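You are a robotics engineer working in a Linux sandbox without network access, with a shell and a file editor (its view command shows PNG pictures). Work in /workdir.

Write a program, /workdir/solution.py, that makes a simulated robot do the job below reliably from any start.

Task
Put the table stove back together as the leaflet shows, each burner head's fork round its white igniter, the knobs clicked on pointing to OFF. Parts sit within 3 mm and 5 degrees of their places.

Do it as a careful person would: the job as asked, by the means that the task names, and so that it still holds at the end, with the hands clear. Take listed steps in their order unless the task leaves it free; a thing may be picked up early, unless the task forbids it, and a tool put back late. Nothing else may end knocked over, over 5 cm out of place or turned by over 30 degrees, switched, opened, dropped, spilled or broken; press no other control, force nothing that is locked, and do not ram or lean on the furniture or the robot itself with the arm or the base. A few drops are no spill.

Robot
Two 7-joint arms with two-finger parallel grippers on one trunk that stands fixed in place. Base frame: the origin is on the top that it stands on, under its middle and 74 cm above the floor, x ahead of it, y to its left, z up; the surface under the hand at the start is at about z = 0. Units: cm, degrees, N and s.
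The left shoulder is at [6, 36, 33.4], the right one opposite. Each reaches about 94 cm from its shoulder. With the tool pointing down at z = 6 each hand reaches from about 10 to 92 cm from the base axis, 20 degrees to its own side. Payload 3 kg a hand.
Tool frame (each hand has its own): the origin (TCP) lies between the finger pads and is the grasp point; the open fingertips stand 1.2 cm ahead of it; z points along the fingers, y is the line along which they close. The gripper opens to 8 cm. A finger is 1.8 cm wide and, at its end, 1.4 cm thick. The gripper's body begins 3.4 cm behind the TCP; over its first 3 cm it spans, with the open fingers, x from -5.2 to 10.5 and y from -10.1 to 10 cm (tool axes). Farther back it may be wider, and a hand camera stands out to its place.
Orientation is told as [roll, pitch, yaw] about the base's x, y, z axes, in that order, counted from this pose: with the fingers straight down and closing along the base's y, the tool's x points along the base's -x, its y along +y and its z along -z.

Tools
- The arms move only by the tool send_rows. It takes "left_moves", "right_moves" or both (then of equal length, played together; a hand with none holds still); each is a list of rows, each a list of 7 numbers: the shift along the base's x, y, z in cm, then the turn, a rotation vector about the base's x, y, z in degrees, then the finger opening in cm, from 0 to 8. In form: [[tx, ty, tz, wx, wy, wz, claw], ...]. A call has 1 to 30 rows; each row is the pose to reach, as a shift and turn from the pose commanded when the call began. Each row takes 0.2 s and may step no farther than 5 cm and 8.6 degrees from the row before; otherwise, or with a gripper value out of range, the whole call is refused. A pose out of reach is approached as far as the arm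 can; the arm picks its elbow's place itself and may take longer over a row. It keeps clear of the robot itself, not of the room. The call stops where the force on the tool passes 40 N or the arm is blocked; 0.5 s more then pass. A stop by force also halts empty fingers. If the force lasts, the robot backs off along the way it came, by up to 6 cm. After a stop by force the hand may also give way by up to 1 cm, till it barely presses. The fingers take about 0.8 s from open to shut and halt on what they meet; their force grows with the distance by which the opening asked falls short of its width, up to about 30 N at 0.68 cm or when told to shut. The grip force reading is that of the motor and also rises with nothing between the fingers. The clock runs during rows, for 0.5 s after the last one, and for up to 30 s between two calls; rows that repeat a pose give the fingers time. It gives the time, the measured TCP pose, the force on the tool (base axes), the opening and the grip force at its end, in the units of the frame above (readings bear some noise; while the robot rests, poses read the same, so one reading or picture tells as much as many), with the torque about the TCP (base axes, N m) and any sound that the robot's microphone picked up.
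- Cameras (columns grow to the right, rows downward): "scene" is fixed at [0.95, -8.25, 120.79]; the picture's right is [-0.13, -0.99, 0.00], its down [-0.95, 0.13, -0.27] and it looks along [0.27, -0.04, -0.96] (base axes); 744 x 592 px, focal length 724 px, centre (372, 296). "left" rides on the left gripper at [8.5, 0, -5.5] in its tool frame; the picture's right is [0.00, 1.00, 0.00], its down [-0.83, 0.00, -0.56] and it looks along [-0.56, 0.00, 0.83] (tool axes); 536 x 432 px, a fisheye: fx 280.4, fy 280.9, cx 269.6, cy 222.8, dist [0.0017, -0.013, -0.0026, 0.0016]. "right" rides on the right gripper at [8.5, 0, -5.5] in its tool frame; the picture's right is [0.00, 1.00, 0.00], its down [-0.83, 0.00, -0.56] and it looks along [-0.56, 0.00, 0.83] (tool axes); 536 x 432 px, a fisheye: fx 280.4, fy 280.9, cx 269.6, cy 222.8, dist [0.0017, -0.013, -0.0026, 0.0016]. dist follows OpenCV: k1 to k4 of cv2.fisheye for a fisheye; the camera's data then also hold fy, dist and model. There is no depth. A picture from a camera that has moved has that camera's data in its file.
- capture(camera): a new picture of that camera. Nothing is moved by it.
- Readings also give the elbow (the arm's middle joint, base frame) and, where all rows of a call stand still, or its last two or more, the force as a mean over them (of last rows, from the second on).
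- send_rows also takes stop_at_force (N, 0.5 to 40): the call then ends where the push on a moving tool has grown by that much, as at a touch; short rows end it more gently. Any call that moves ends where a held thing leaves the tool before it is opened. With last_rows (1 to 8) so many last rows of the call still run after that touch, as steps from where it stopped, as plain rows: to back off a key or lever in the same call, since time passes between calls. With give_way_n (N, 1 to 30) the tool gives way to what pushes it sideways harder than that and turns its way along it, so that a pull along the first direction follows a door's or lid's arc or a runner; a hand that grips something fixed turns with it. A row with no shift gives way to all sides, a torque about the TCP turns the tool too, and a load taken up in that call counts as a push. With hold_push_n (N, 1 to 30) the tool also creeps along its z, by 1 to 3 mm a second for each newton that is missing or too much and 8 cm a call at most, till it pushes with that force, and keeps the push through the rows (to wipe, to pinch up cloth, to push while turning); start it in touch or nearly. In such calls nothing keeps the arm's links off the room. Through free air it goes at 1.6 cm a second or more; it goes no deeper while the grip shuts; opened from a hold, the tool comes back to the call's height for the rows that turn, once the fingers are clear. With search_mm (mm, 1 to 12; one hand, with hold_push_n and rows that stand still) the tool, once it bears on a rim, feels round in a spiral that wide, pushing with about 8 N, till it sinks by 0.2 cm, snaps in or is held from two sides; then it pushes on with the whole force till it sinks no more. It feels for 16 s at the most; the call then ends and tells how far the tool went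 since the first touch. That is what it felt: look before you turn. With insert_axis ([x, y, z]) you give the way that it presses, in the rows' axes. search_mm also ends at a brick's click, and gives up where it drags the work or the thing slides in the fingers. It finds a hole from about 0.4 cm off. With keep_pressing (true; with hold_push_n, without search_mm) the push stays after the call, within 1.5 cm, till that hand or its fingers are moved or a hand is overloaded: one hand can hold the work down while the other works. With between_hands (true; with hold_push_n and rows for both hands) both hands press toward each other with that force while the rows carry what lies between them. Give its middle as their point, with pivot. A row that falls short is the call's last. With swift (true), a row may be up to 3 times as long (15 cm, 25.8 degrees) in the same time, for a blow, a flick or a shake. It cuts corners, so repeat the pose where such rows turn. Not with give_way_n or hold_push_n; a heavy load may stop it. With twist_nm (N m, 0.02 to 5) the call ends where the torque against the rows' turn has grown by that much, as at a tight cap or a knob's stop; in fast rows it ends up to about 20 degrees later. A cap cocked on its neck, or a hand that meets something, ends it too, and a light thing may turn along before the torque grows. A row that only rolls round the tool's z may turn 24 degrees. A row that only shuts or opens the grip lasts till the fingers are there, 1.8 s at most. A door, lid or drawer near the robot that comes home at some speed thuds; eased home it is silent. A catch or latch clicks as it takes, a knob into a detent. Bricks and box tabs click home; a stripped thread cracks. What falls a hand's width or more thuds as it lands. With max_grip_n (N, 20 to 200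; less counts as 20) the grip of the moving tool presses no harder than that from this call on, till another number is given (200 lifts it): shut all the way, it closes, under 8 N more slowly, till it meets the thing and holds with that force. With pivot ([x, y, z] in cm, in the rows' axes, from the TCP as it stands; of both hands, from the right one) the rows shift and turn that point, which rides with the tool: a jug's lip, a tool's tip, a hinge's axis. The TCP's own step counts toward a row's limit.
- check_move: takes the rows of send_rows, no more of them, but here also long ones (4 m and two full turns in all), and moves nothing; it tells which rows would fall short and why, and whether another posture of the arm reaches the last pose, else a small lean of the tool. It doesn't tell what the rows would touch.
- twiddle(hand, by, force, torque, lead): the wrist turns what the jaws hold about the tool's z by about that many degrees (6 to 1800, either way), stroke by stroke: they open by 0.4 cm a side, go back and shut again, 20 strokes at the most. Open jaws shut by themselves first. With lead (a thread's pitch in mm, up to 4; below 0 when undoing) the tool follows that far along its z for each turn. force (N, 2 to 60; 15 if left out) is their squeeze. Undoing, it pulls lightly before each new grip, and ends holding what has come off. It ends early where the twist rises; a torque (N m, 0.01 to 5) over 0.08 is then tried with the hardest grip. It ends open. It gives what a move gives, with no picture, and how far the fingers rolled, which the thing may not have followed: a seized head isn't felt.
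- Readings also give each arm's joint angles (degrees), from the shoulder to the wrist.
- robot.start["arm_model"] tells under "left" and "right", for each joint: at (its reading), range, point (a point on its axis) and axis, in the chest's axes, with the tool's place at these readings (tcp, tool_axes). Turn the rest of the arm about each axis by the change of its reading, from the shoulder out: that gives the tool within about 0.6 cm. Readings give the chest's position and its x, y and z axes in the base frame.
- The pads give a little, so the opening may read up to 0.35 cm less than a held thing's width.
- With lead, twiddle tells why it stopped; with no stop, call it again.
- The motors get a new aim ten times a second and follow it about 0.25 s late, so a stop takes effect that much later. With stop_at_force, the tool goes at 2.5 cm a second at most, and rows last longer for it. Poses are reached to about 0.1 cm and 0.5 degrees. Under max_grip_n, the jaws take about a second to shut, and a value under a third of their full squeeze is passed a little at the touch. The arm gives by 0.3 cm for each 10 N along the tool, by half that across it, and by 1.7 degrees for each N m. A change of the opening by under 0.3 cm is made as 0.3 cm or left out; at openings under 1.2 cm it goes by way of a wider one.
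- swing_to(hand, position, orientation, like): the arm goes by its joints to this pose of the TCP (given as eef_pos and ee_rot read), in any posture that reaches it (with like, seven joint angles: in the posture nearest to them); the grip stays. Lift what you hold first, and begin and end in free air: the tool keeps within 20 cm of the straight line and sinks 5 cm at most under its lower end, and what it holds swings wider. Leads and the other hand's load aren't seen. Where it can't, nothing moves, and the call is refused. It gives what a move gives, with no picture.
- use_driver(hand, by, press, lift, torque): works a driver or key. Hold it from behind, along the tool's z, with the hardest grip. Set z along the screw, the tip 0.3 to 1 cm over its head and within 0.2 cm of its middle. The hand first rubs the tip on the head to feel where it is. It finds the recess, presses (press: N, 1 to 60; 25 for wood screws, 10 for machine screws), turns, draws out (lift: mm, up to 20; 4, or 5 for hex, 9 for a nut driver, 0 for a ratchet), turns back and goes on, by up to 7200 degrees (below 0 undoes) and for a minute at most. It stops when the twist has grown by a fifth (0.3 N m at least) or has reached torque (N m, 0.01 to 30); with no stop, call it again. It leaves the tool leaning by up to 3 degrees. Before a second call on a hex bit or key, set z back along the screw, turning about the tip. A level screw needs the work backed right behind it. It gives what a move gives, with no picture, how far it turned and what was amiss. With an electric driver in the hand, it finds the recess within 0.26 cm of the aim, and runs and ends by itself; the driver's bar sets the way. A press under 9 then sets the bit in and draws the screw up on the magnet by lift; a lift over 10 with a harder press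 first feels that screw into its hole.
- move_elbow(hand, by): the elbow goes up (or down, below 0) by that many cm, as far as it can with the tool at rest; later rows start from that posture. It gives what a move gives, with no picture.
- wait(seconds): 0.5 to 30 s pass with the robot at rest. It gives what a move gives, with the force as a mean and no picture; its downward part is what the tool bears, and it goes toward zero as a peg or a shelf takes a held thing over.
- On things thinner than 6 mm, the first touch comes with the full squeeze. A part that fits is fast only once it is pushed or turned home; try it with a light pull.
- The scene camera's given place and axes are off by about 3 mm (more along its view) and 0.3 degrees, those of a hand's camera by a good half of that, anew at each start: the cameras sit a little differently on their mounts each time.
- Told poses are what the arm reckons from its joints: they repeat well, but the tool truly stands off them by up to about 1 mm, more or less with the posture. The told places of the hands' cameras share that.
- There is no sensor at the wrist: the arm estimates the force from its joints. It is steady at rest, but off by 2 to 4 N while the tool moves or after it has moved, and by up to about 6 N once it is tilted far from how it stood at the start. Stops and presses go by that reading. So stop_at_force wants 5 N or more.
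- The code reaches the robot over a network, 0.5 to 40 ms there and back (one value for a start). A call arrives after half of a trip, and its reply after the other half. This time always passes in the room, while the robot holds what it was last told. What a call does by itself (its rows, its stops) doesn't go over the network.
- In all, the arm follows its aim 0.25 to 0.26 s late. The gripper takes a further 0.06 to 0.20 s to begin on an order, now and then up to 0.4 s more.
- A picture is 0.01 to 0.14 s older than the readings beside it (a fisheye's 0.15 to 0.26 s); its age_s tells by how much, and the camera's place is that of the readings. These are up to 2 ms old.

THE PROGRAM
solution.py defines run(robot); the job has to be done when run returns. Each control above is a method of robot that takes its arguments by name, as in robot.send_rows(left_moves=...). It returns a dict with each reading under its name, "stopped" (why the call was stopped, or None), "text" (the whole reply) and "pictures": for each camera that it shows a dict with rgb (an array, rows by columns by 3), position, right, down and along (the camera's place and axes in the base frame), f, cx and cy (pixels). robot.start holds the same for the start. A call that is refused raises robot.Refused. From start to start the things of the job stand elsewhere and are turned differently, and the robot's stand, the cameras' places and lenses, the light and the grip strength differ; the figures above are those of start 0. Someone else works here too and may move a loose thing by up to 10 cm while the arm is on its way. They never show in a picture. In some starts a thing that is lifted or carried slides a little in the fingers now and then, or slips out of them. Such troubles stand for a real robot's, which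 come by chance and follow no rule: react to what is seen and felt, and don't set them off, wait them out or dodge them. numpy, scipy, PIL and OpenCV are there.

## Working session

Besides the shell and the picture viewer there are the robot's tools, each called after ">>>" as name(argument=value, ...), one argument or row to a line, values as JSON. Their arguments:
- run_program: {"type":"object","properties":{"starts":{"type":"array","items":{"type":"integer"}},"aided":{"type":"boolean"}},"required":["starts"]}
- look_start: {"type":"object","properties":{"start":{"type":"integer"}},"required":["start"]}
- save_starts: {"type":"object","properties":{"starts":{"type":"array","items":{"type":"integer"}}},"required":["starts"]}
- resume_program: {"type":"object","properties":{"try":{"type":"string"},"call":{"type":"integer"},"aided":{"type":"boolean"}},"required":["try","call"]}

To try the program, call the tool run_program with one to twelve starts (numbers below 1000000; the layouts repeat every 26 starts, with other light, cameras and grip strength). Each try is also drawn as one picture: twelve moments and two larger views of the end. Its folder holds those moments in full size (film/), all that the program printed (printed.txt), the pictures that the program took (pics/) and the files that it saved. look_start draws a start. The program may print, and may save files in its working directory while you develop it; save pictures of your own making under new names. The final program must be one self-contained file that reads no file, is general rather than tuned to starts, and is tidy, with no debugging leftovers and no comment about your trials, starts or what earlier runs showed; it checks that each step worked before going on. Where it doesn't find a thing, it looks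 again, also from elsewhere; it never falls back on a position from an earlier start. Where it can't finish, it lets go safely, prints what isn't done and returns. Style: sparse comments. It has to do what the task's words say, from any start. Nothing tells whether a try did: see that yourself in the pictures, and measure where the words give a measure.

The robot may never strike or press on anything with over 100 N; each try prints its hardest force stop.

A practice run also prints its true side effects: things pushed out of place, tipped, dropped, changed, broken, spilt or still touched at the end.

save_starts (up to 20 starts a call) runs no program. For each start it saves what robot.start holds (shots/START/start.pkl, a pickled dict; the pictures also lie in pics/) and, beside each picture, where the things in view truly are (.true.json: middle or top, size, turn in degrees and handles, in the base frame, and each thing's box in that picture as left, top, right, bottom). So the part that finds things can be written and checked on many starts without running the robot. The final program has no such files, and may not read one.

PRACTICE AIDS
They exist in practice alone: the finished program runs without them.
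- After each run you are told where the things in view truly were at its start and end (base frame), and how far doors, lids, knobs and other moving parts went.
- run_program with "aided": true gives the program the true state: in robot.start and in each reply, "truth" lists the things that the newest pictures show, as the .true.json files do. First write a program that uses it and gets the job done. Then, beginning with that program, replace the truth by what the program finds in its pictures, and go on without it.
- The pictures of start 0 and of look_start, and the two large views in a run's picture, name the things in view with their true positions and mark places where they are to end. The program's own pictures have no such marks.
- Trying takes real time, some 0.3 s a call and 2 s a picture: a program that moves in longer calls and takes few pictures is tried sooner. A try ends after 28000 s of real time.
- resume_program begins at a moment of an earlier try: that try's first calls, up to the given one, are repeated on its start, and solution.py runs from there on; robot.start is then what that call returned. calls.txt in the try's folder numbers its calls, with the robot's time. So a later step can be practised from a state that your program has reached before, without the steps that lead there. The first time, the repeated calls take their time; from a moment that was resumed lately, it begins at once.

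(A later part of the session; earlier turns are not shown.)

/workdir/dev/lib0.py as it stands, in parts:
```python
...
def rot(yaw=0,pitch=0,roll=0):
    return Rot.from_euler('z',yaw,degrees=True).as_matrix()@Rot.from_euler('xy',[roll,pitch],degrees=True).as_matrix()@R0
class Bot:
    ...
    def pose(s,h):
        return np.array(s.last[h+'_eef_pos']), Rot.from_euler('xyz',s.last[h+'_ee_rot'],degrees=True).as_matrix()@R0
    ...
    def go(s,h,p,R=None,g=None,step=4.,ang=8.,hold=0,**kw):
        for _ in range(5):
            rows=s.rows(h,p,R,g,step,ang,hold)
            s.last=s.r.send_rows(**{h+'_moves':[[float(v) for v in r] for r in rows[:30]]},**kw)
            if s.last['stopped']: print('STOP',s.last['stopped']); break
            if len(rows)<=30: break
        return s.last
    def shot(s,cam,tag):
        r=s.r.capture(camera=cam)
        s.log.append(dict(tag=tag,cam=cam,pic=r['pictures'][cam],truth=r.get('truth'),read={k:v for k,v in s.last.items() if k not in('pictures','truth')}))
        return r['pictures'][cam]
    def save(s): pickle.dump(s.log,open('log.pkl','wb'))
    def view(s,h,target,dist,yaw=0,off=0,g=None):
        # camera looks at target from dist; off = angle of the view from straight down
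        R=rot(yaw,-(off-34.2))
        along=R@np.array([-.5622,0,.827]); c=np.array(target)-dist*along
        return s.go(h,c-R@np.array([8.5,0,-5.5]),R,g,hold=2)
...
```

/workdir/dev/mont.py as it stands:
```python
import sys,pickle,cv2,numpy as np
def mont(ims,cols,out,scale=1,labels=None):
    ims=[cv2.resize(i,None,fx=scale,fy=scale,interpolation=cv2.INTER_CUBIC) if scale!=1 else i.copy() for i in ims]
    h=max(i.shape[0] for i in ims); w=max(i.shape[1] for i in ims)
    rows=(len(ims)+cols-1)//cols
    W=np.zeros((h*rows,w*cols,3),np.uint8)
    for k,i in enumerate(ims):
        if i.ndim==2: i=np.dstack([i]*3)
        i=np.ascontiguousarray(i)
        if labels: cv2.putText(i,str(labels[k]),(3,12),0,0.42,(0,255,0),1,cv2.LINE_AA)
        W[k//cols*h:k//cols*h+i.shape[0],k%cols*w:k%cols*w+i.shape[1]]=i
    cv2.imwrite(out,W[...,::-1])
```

View /tmp/a.png

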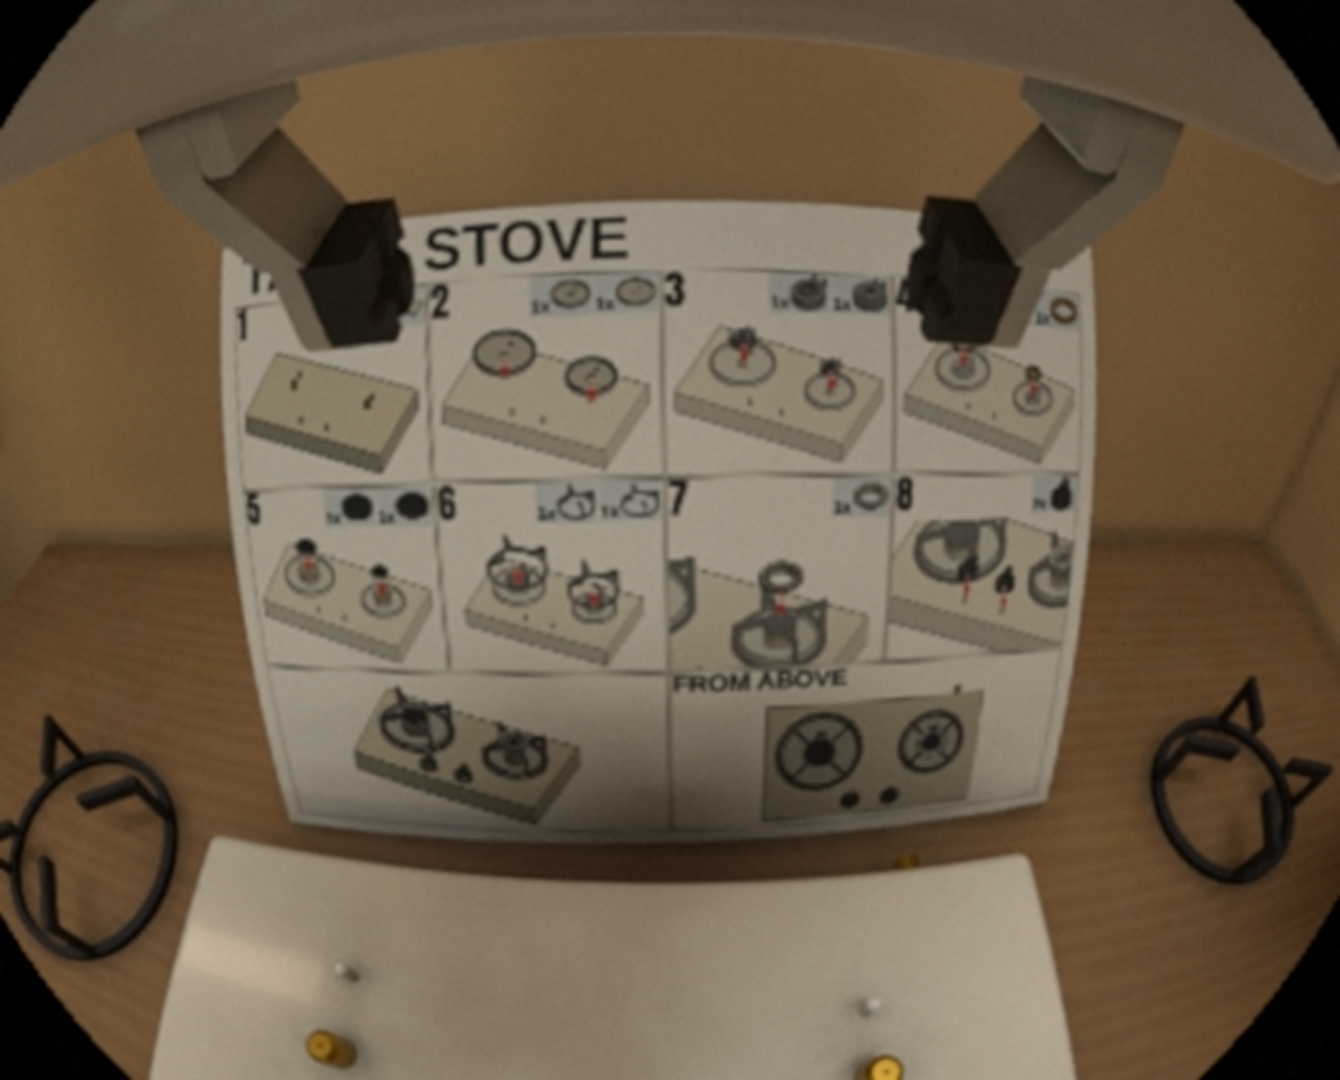

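View /tmp/b.png

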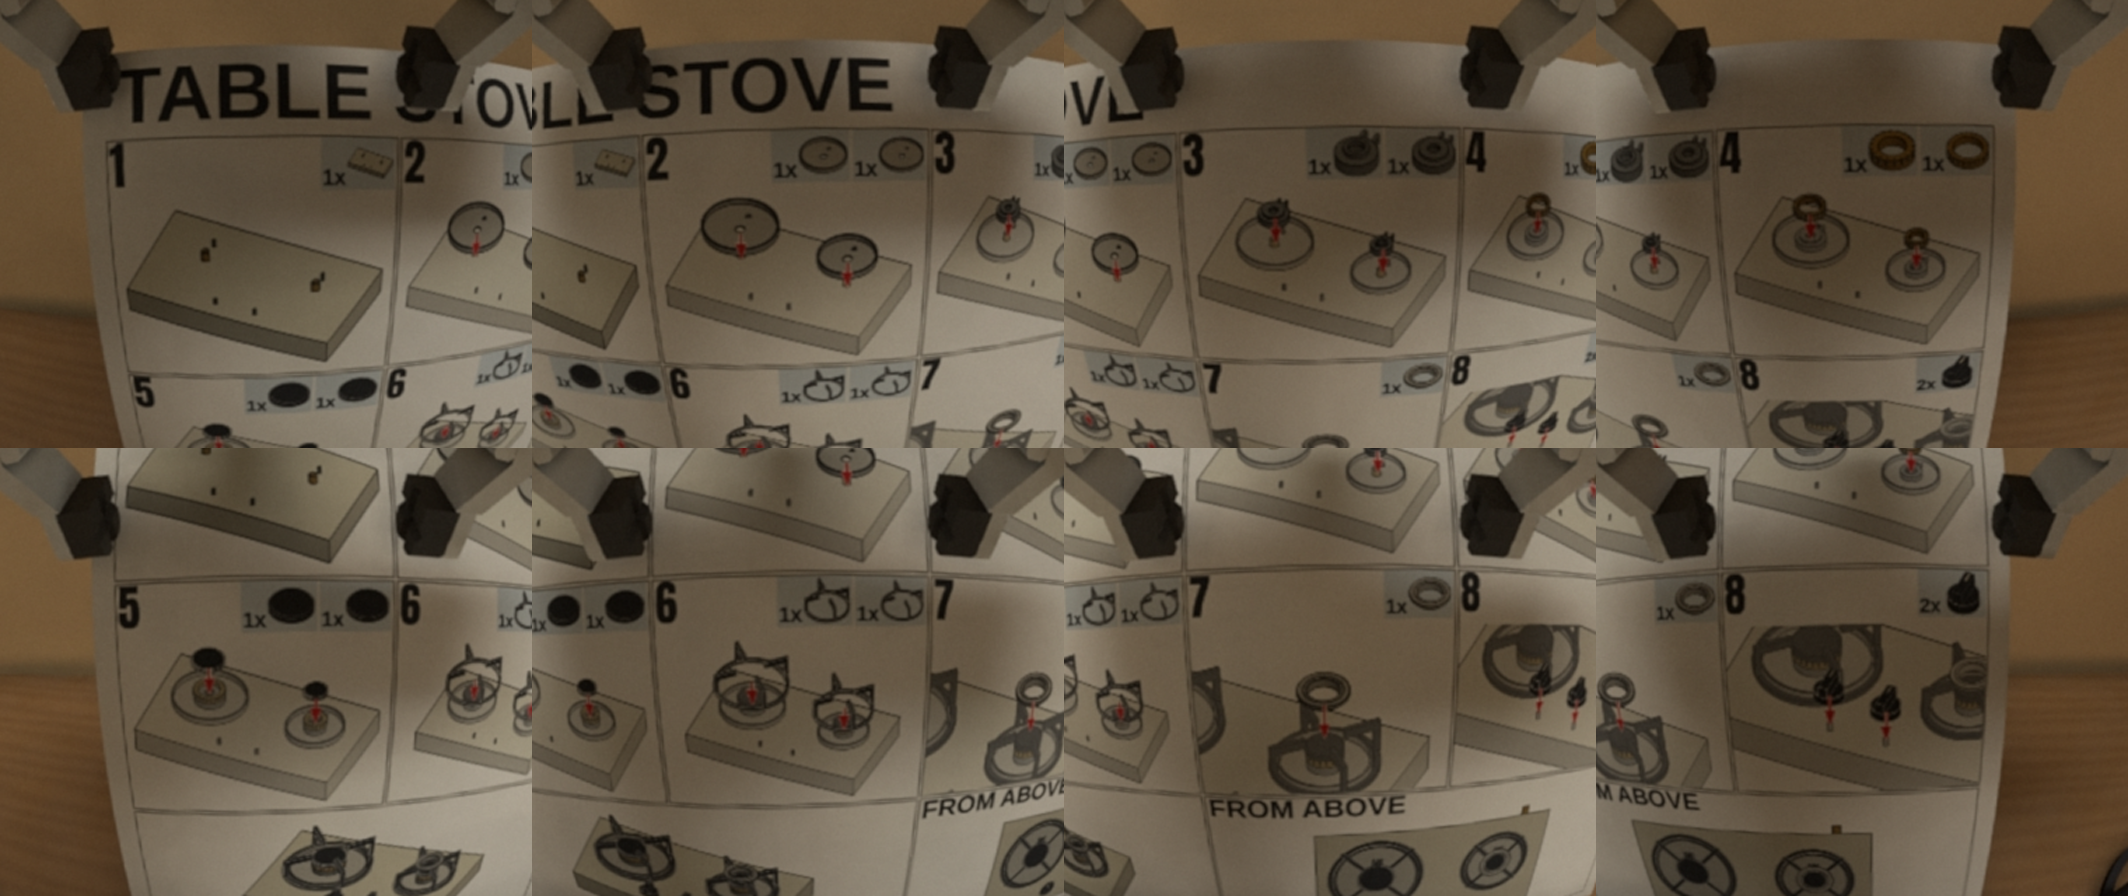

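```bash
cd /workdir; python3 -c "
import sys; sys.path.insert(0,'dev')
from mont import *
L=pickle.load(open('runs/004_start1/log.pkl','rb'))
f=lambda l: np.clip(l['pic']['rgb'][::-1,::-1]*1.9,0,255).astype(np.uint8)
mont([f(l)[110:290,120:420] for l in L[9:11]]+[f(l)[130:320,120:420] for l in L[7:9]],2,'/tmp/a.png',3.2)
f=lambda l: np.clip(l['pic']['rgb'][::-1,::-1]*1.3,0,255).astype(np.uint8)
mont([f(l)[120:300,170:370] for l in L[12:18]],3,'/tmp/b.png',3)
"
```

```text
(no output)
```

View /tmp/a.png

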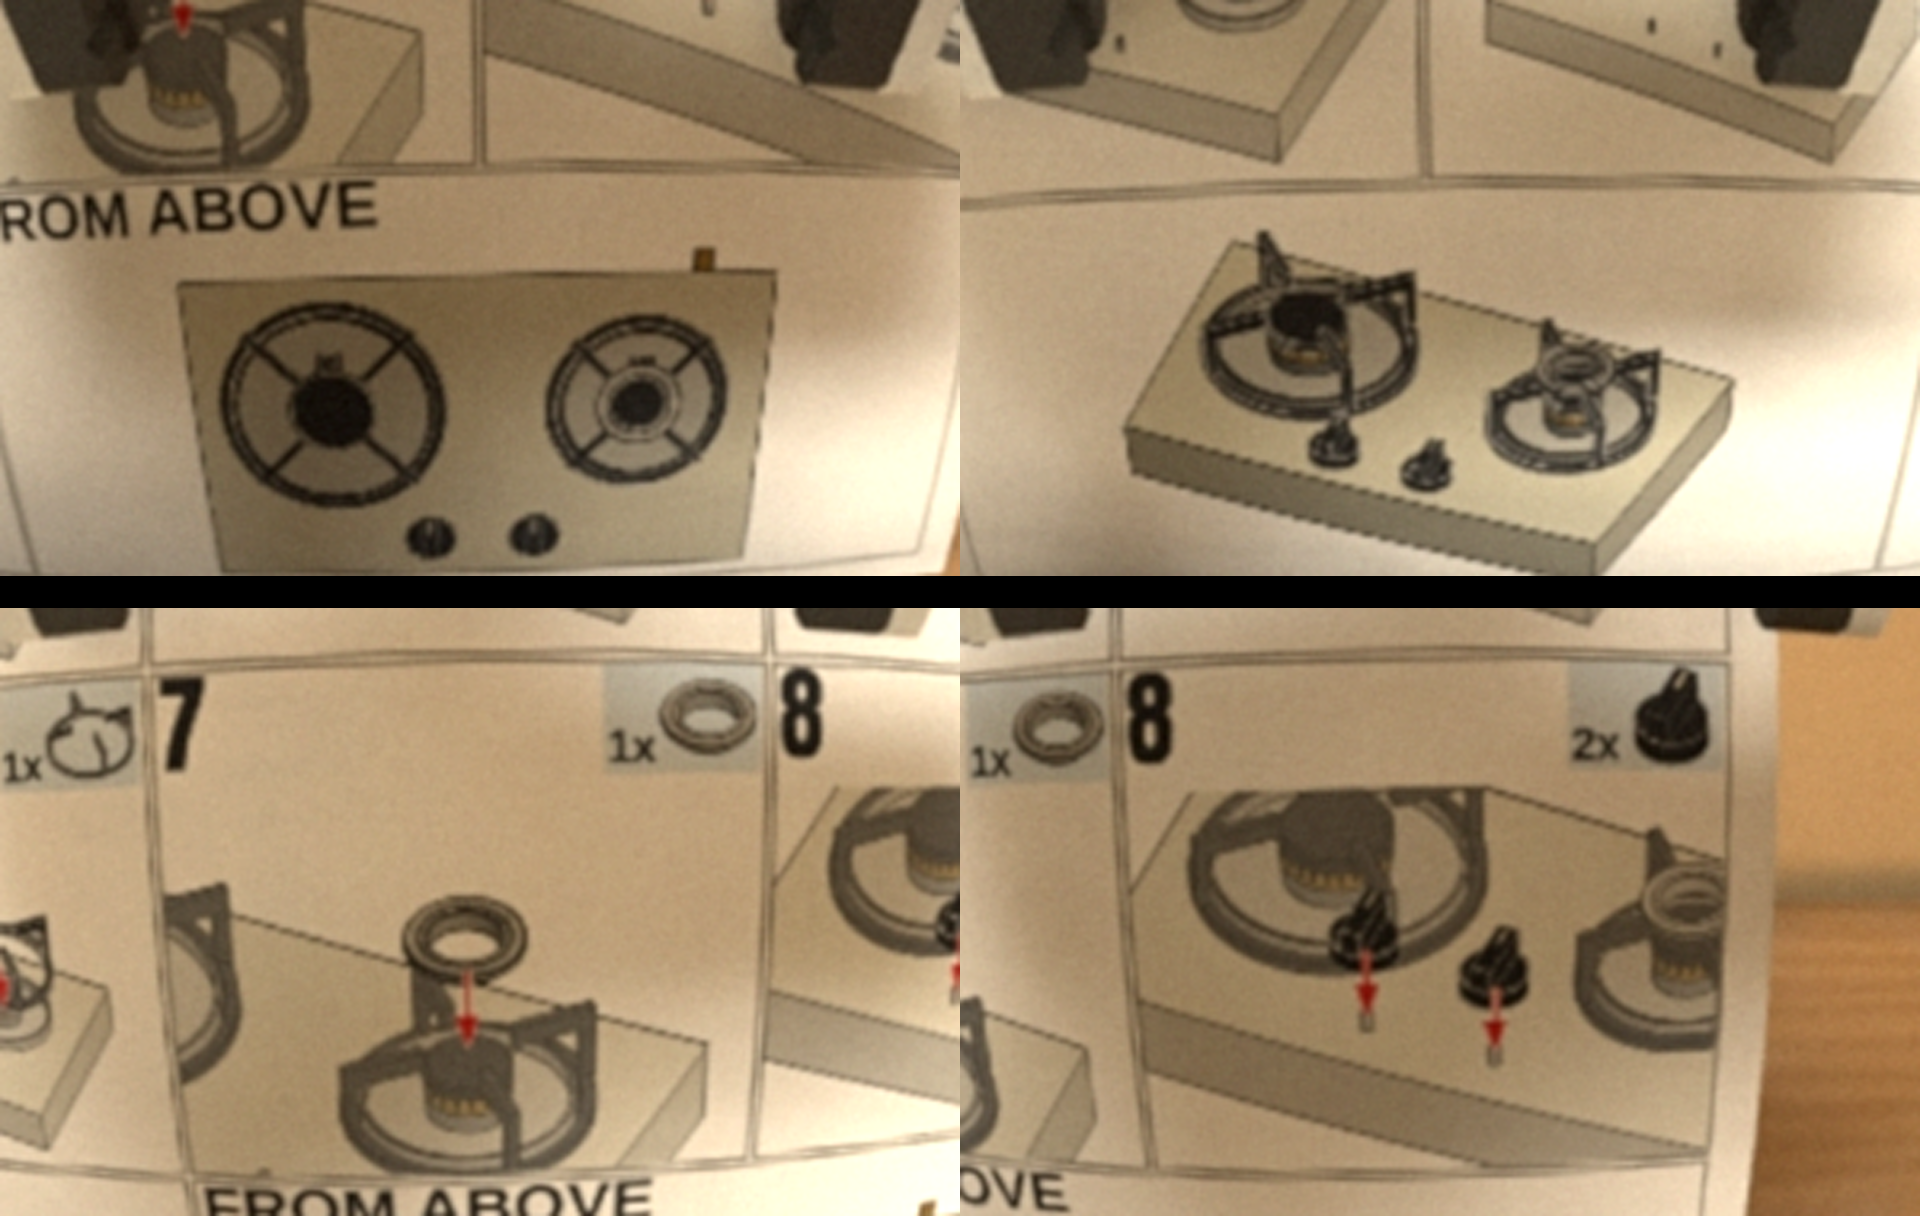

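View /tmp/b.png

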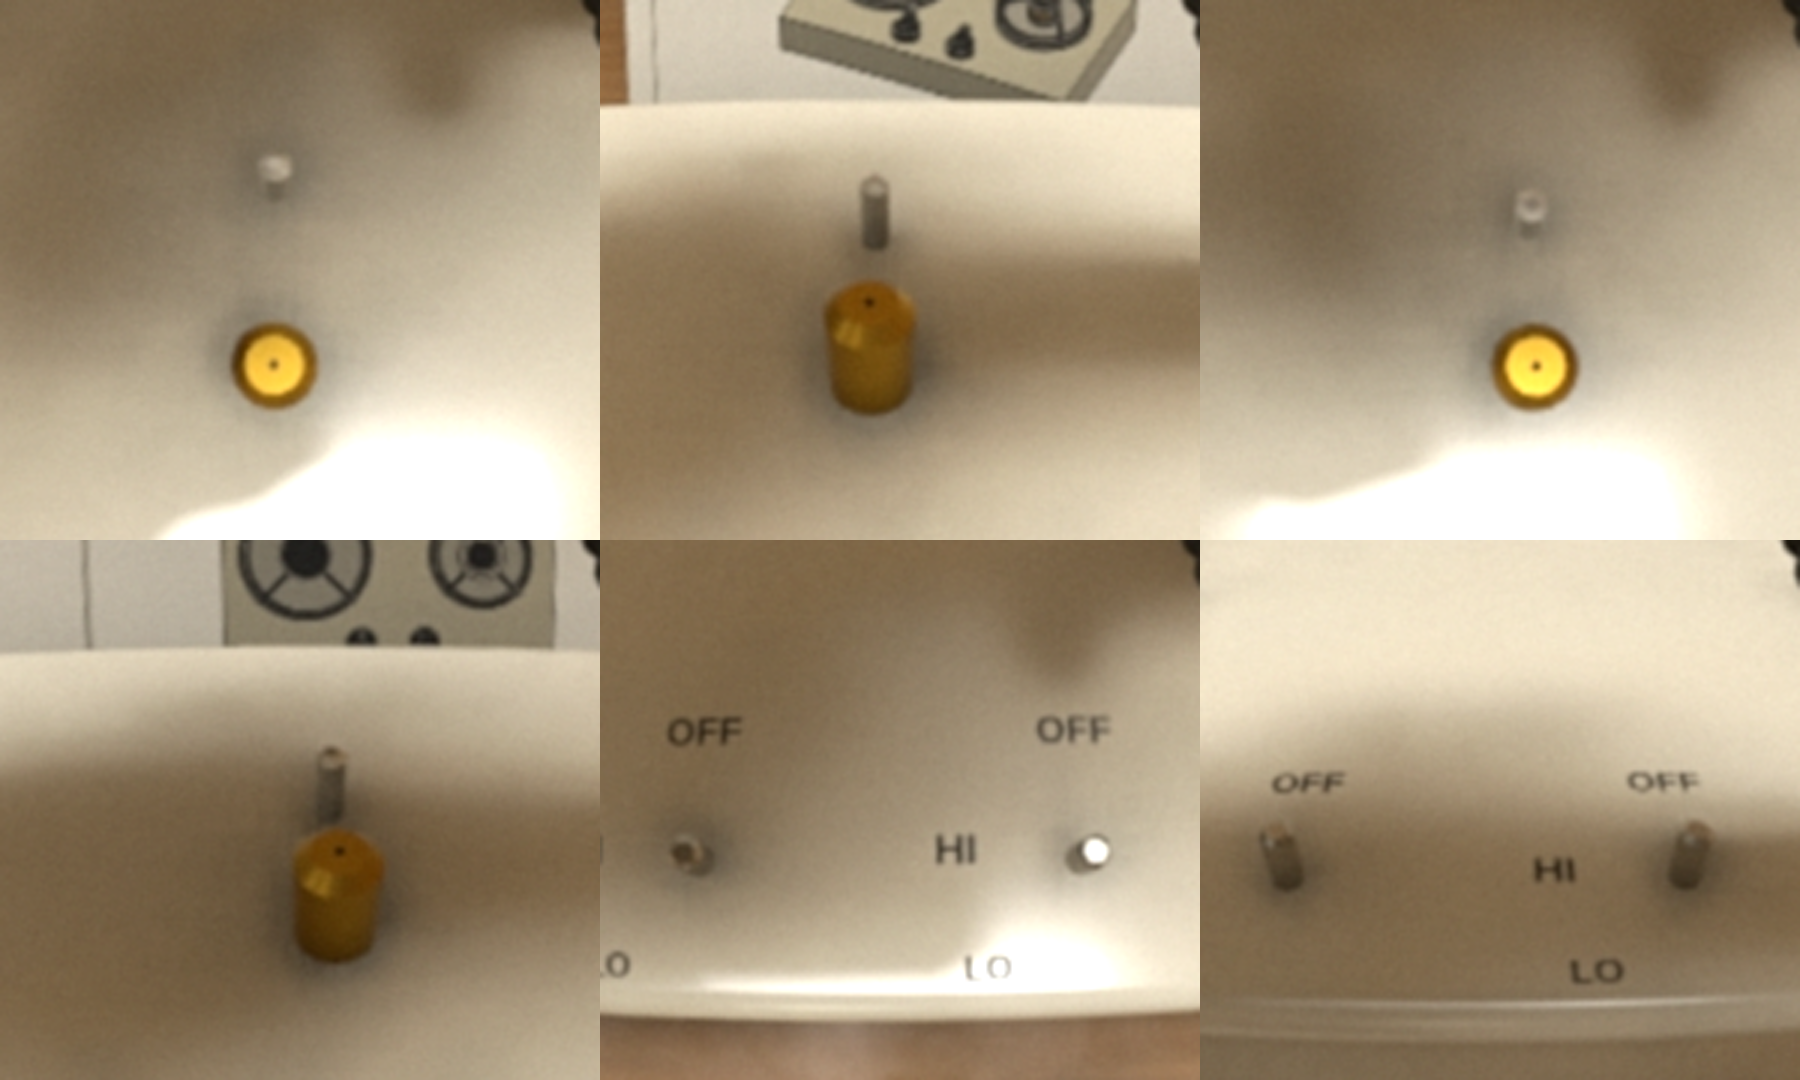

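```bash
cd /workdir; cat dev/lib0.py > solution.py; cat >> solution.py <<'EOF'
def run(robot):
    b=Bot(robot)
    T=robot.start['truth']
    b.go('left',[35,30,28],rot())
    for t in T:
        n=t['name']
        if n in('leaflet','table stove'): continue
        c=np.array(t['centre']); h='left' if c[1]>-1 else 'right'
        top=t['size'][2]
        d=14+top if 'pan' in n else 12.5+top
        yaw=0 if c[0]>20 else (-90 if h=='left' else 90)
        p,R=b.pose(h); b.go(h,[p[0],p[1],18],rot(yaw))
        b.go(h,[c[0],c[1],18],rot(yaw))
        b.view(h,[c[0],c[1],0.5],d+2,yaw,5); b.shot(h,n+'_top')
        b.view(h,[c[0],c[1],0.5],d+1,yaw,40); b.shot(h,n+'_40')
        if c[0]>26 or yaw:
            b.view(h,[c[0],c[1],0.5],d+6,yaw,63); b.shot(h,n+'_63')
        p,R=b.pose(h); b.go(h,[p[0],p[1],18],rot(yaw))
        print(n,b.last[h+'_joint angles'])
        b.go(h,[32,30 if h=='left' else -30,22],rot())
    b.save()
EOF
```

```text
(no output)
```

>>> run_program(
  starts=[1],
  aided=true,
)

```text
start 1: the program ran to its end; ended at 131 s after 127 calls; force stops 2, the hardest at 40 N; side effects: pressed on wallx+ with the arm or base; picture: runs/005_start1/film.png
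truly, at the start (base frame, cm): table stove middle [41.8, 2.0, 4.0], turned -90.0 degrees; large drip pan middle [28.9, 33.3, 0.7], turned 108.0 degrees; large burner head middle [28.2, 52.2, 0.9], turned 56.0 degrees; large flame crown middle [24.4, -2.2, 0.6], turned -178.0 degrees; large burner cap middle [47.0, 53.1, 0.7], turned -171.0 degrees; large pan support middle [50.3, 34.7, 2.6], turned -104.0 degrees; small drip pan middle [29.9, -27.9, 0.7], turned -122.0 degrees; small burner head middle [36.5, -51.2, 0.9], turned 96.0 degrees; small flame crown middle [14.1, 9.2, 0.6], turned 151.0 degrees; small burner cap middle [39.0, -43.0, 0.7], turned -84.0 degrees; small pan support middle [54.4, -35.9, 2.6], turned 112.0 degrees; coffee pot ring middle [12.4, -7.0, 0.6], turned 160.0 degrees; gas knob middle [22.4, 14.9, 1.4], turned -124.0 degrees; gas knob middle [17.7, -16.6, 1.4], turned -20.0 degrees; leaflet middle [65.8, -0.7, 13.3], turned -88.0 degrees
truly, at the end (base frame, cm): table stove middle [41.8, 2.0, 4.0], turned -90.0 degrees; large drip pan middle [28.9, 33.3, 0.7], turned 108.0 degrees; large burner head middle [28.2, 52.2, 0.9], turned 56.0 degrees; large flame crown middle [24.4, -2.2, 0.6], turned -178.0 degrees; large burner cap middle [47.0, 53.1, 0.7], turned -171.0 degrees; large pan support middle [50.3, 34.7, 2.6], turned -104.0 degrees; small drip pan middle [29.9, -27.9, 0.7], turned -122.0 degrees; small burner head middle [36.5, -51.2, 0.9], turned 96.0 degrees; small flame crown middle [14.1, 9.2, 0.6], turned 151.0 degrees; small burner cap middle [39.0, -43.0, 0.7], turned -84.0 degrees; small pan support middle [54.4, -35.9, 2.6], turned 112.0 degrees; coffee pot ring middle [12.4, -7.0, 0.6], turned 160.0 degrees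; gas knob middle [22.4, 14.9, 1.4], turned -124.0 degrees; gas knob middle [17.7, -16.6, 1.4], turned -20.0 degrees
large drip pan [-44.1, -78.3, 71.9, 173.6, 70.5, 80.7, -37.9]
large burner head [-43.6, -76.9, 71.0, 173.7, 69.8, 79.0, -37.6]
large flame crown [55.7, -12.4, 6.9, 158.5, 2.5, 33.8, 60.5]
STOP stopped in row 7 (right hand): the arm was blocked (forearm on something outside); the commanded pose is now the measured one
large burner cap [-93.7, -38.0, 73.2, 156.4, 51.1, 49.4, -63.6]
large pan support [-53.1, -46.6, 66.0, 165.3, 55.3, 54.0, -36.1]
STOP stopped in row 1 (right hand): the arm was blocked (forearm on something outside); the commanded pose is now the measured one
small drip pan [140.7, 67.8, -86.5, 173.8, 90.1, 69.0, -32.4]
STOP stopped in row 8 (right hand): the force on the tool passed its limit at 40 N (the readings are from after the stop); the commanded pose is now the measured one
STOP stopped in row 2 (right hand): the force on the tool passed its limit at 40 N (the readings are from after the stop); the commanded pose is now the measured one
small burner head [90.7, 62.8, -105.7, 163.2, 67.1, 68.2, -71.9]
small flame crown [124.3, -12.3, -48.4, 155.2, 163.5, -32.6, -179.2]
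small burner cap [157.0, 13.2, -152.7, 173.7, 118.0, 4.9, -112.4]
small pan support [113.3, 46.8, -105.6, 157.9, 57.9, 55.7, -40.5]
coffee pot ring [162.1, 98.3, -99.7, 173.7, 78.6, 99.0, -101.8]
gas knob [124.5, -9.1, -61.3, 152.2, 163.2, -32.6, -104.6]
gas knob [142.5, 85.4, -106.3, 173.8, 73.5, 87.4, -121.3]
```

View /workdir/runs/005_start1/film.png

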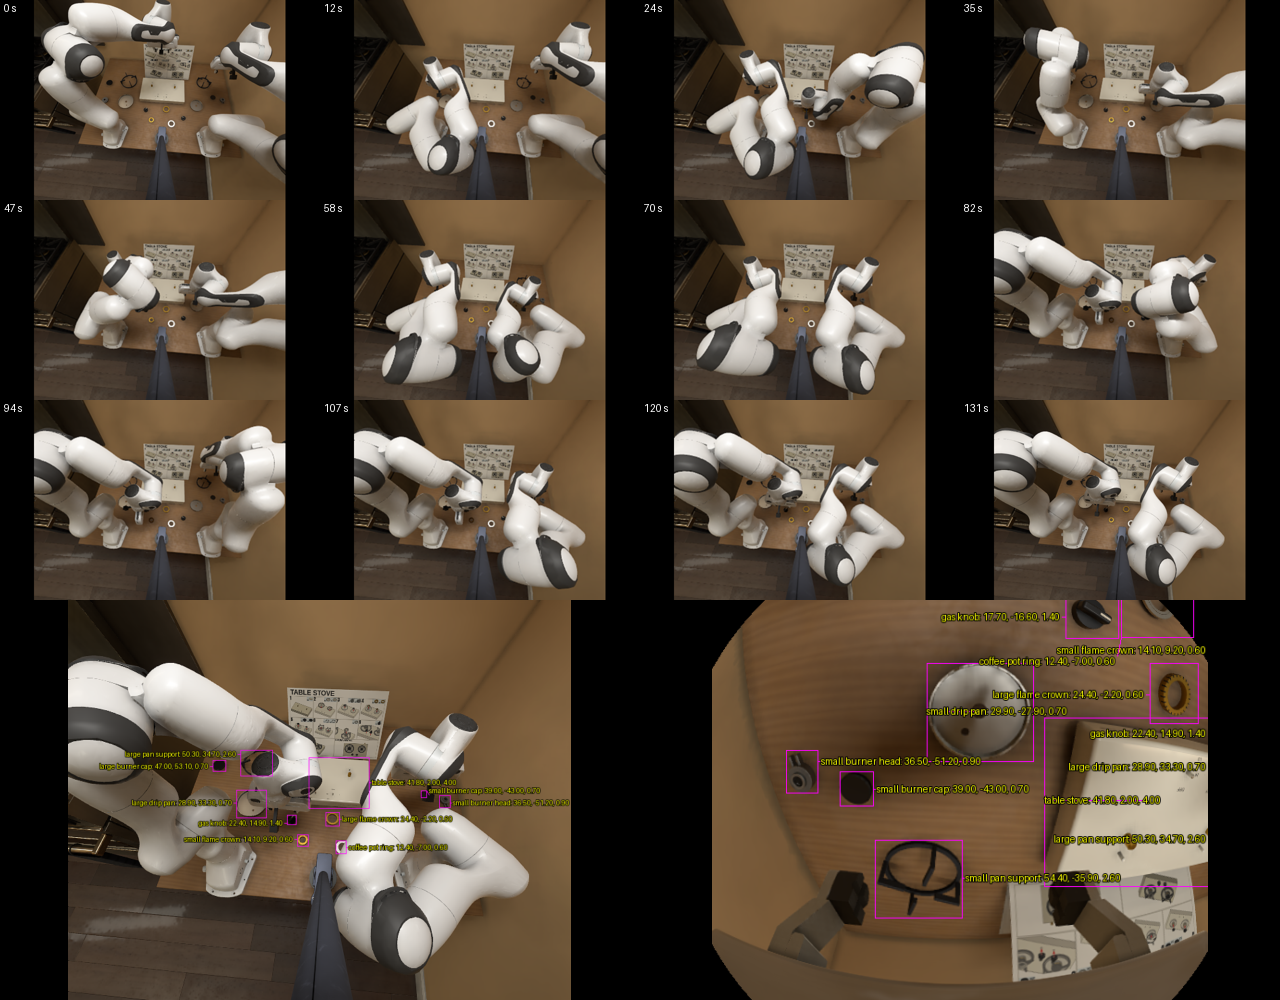

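```bash
cd /workdir; cat > dev/cam.py <<'EOF'
import numpy as np, cv2
def proj(pic,P):
    P=np.asarray(P,float); d=P-pic['position']
    x=d@pic['right']; y=d@pic['down']; z=d@pic['along']
    if pic.get('model')=='fisheye':
        r=np.hypot(x,y)+1e-12; th=np.arctan2(r,z); k=pic['dist']; t2=th*th
        s=th*(1+t2*(k[0]+t2*(k[1]+t2*(k[2]+t2*k[3]))))/r
        return np.stack([pic['cx']+pic['f']*s*x,pic['cy']+pic['fy']*s*y],-1)
    return np.stack([pic['cx']+pic['f']*x/z,pic['cy']+pic['f']*y/z],-1)
def ray(pic,uv):
    uv=np.asarray(uv,float)
    a=(uv[...,0]-pic['cx'])/pic['f']; b=(uv[...,1]-pic['cy'])/pic.get('fy',pic['f'])
    if pic.get('model')=='fisheye':
        rd=np.hypot(a,b)+1e-12; th=rd.copy(); k=pic['dist']
        for _ in range(8):
            t2=th*th; th=rd/(1+t2*(k[0]+t2*(k[1]+t2*(k[2]+t2*k[3]))))
        v=np.stack([np.sin(th)*a/rd,np.sin(th)*b/rd,np.cos(th)],-1)
    else:
        v=np.stack([a,b,np.ones_like(a)],-1); v/=np.linalg.norm(v,axis=-1,keepdims=True)
    return v@np.array([pic['right'],pic['down'],pic['along']])
def onz(pic,uv,z):
    d=ray(pic,uv); return pic['position']+d*((z-pic['position'][2])/d[...,2])[...,None]
def ortho(pic,c,z,half,res):
    n=int(2*half/res); g=(np.arange(n)-(n-1)/2)*res
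    X,Y=np.meshgrid(-g,-g,indexing='ij')
    uv=proj(pic,np.stack([c[0]+X,c[1]+Y,np.full_like(X,z)],-1)).astype(np.float32)
    return cv2.remap(pic['rgb'],uv[...,0],uv[...,1],cv2.INTER_CUBIC)
def lookat(pic,c,half,n=400):
    # pinhole view centred on c, upright; half = half width in cm at c
    c=np.asarray(c,float); a=c-pic['position']; D=np.linalg.norm(a); a/=D
    r=-pic['right']+a*(a@pic['right']); r/=np.linalg.norm(r); d=np.cross(a,r)
    g=(np.arange(n)-(n-1)/2)*2*half/n
    U,V=np.meshgrid(g,g)
    uv=proj(pic,c+U[...,None]*r+V[...,None]*d).astype(np.float32)
    return cv2.remap(pic['rgb'],uv[...,0],uv[...,1],cv2.INTER_CUBIC)
def gam(im,g=0.6): return (255*(im/255.)**g).astype(np.uint8)
EOF
python3 -c "
import sys; sys.path.insert(0,'dev')
from mont import *; from cam import *; import json
L=pickle.load(open('runs/005_start1/log.pkl','rb'))
T=json.load(open('shots/1/pics/000_scene.true.json'))['things']
ims=[];lab=[]
for l in L:
    n=l['tag'].rsplit('_',1)[0]
    ts=[t for t in T if t['name']==n]
    t=min(ts,key=lambda t:np.linalg.norm(np.array(t['centre'])-l['pic']['position']))
    ims.append(gam(lookat(l['pic'],t['centre'],max(t['size'])*0.62,330))); lab.append(l['tag'])
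mont(ims[:18],6,'/tmp/a.png',1,lab[:18]); mont(ims[18:],6,'/tmp/b.png',1,lab[18:])
"
```

```text
(no output)
```

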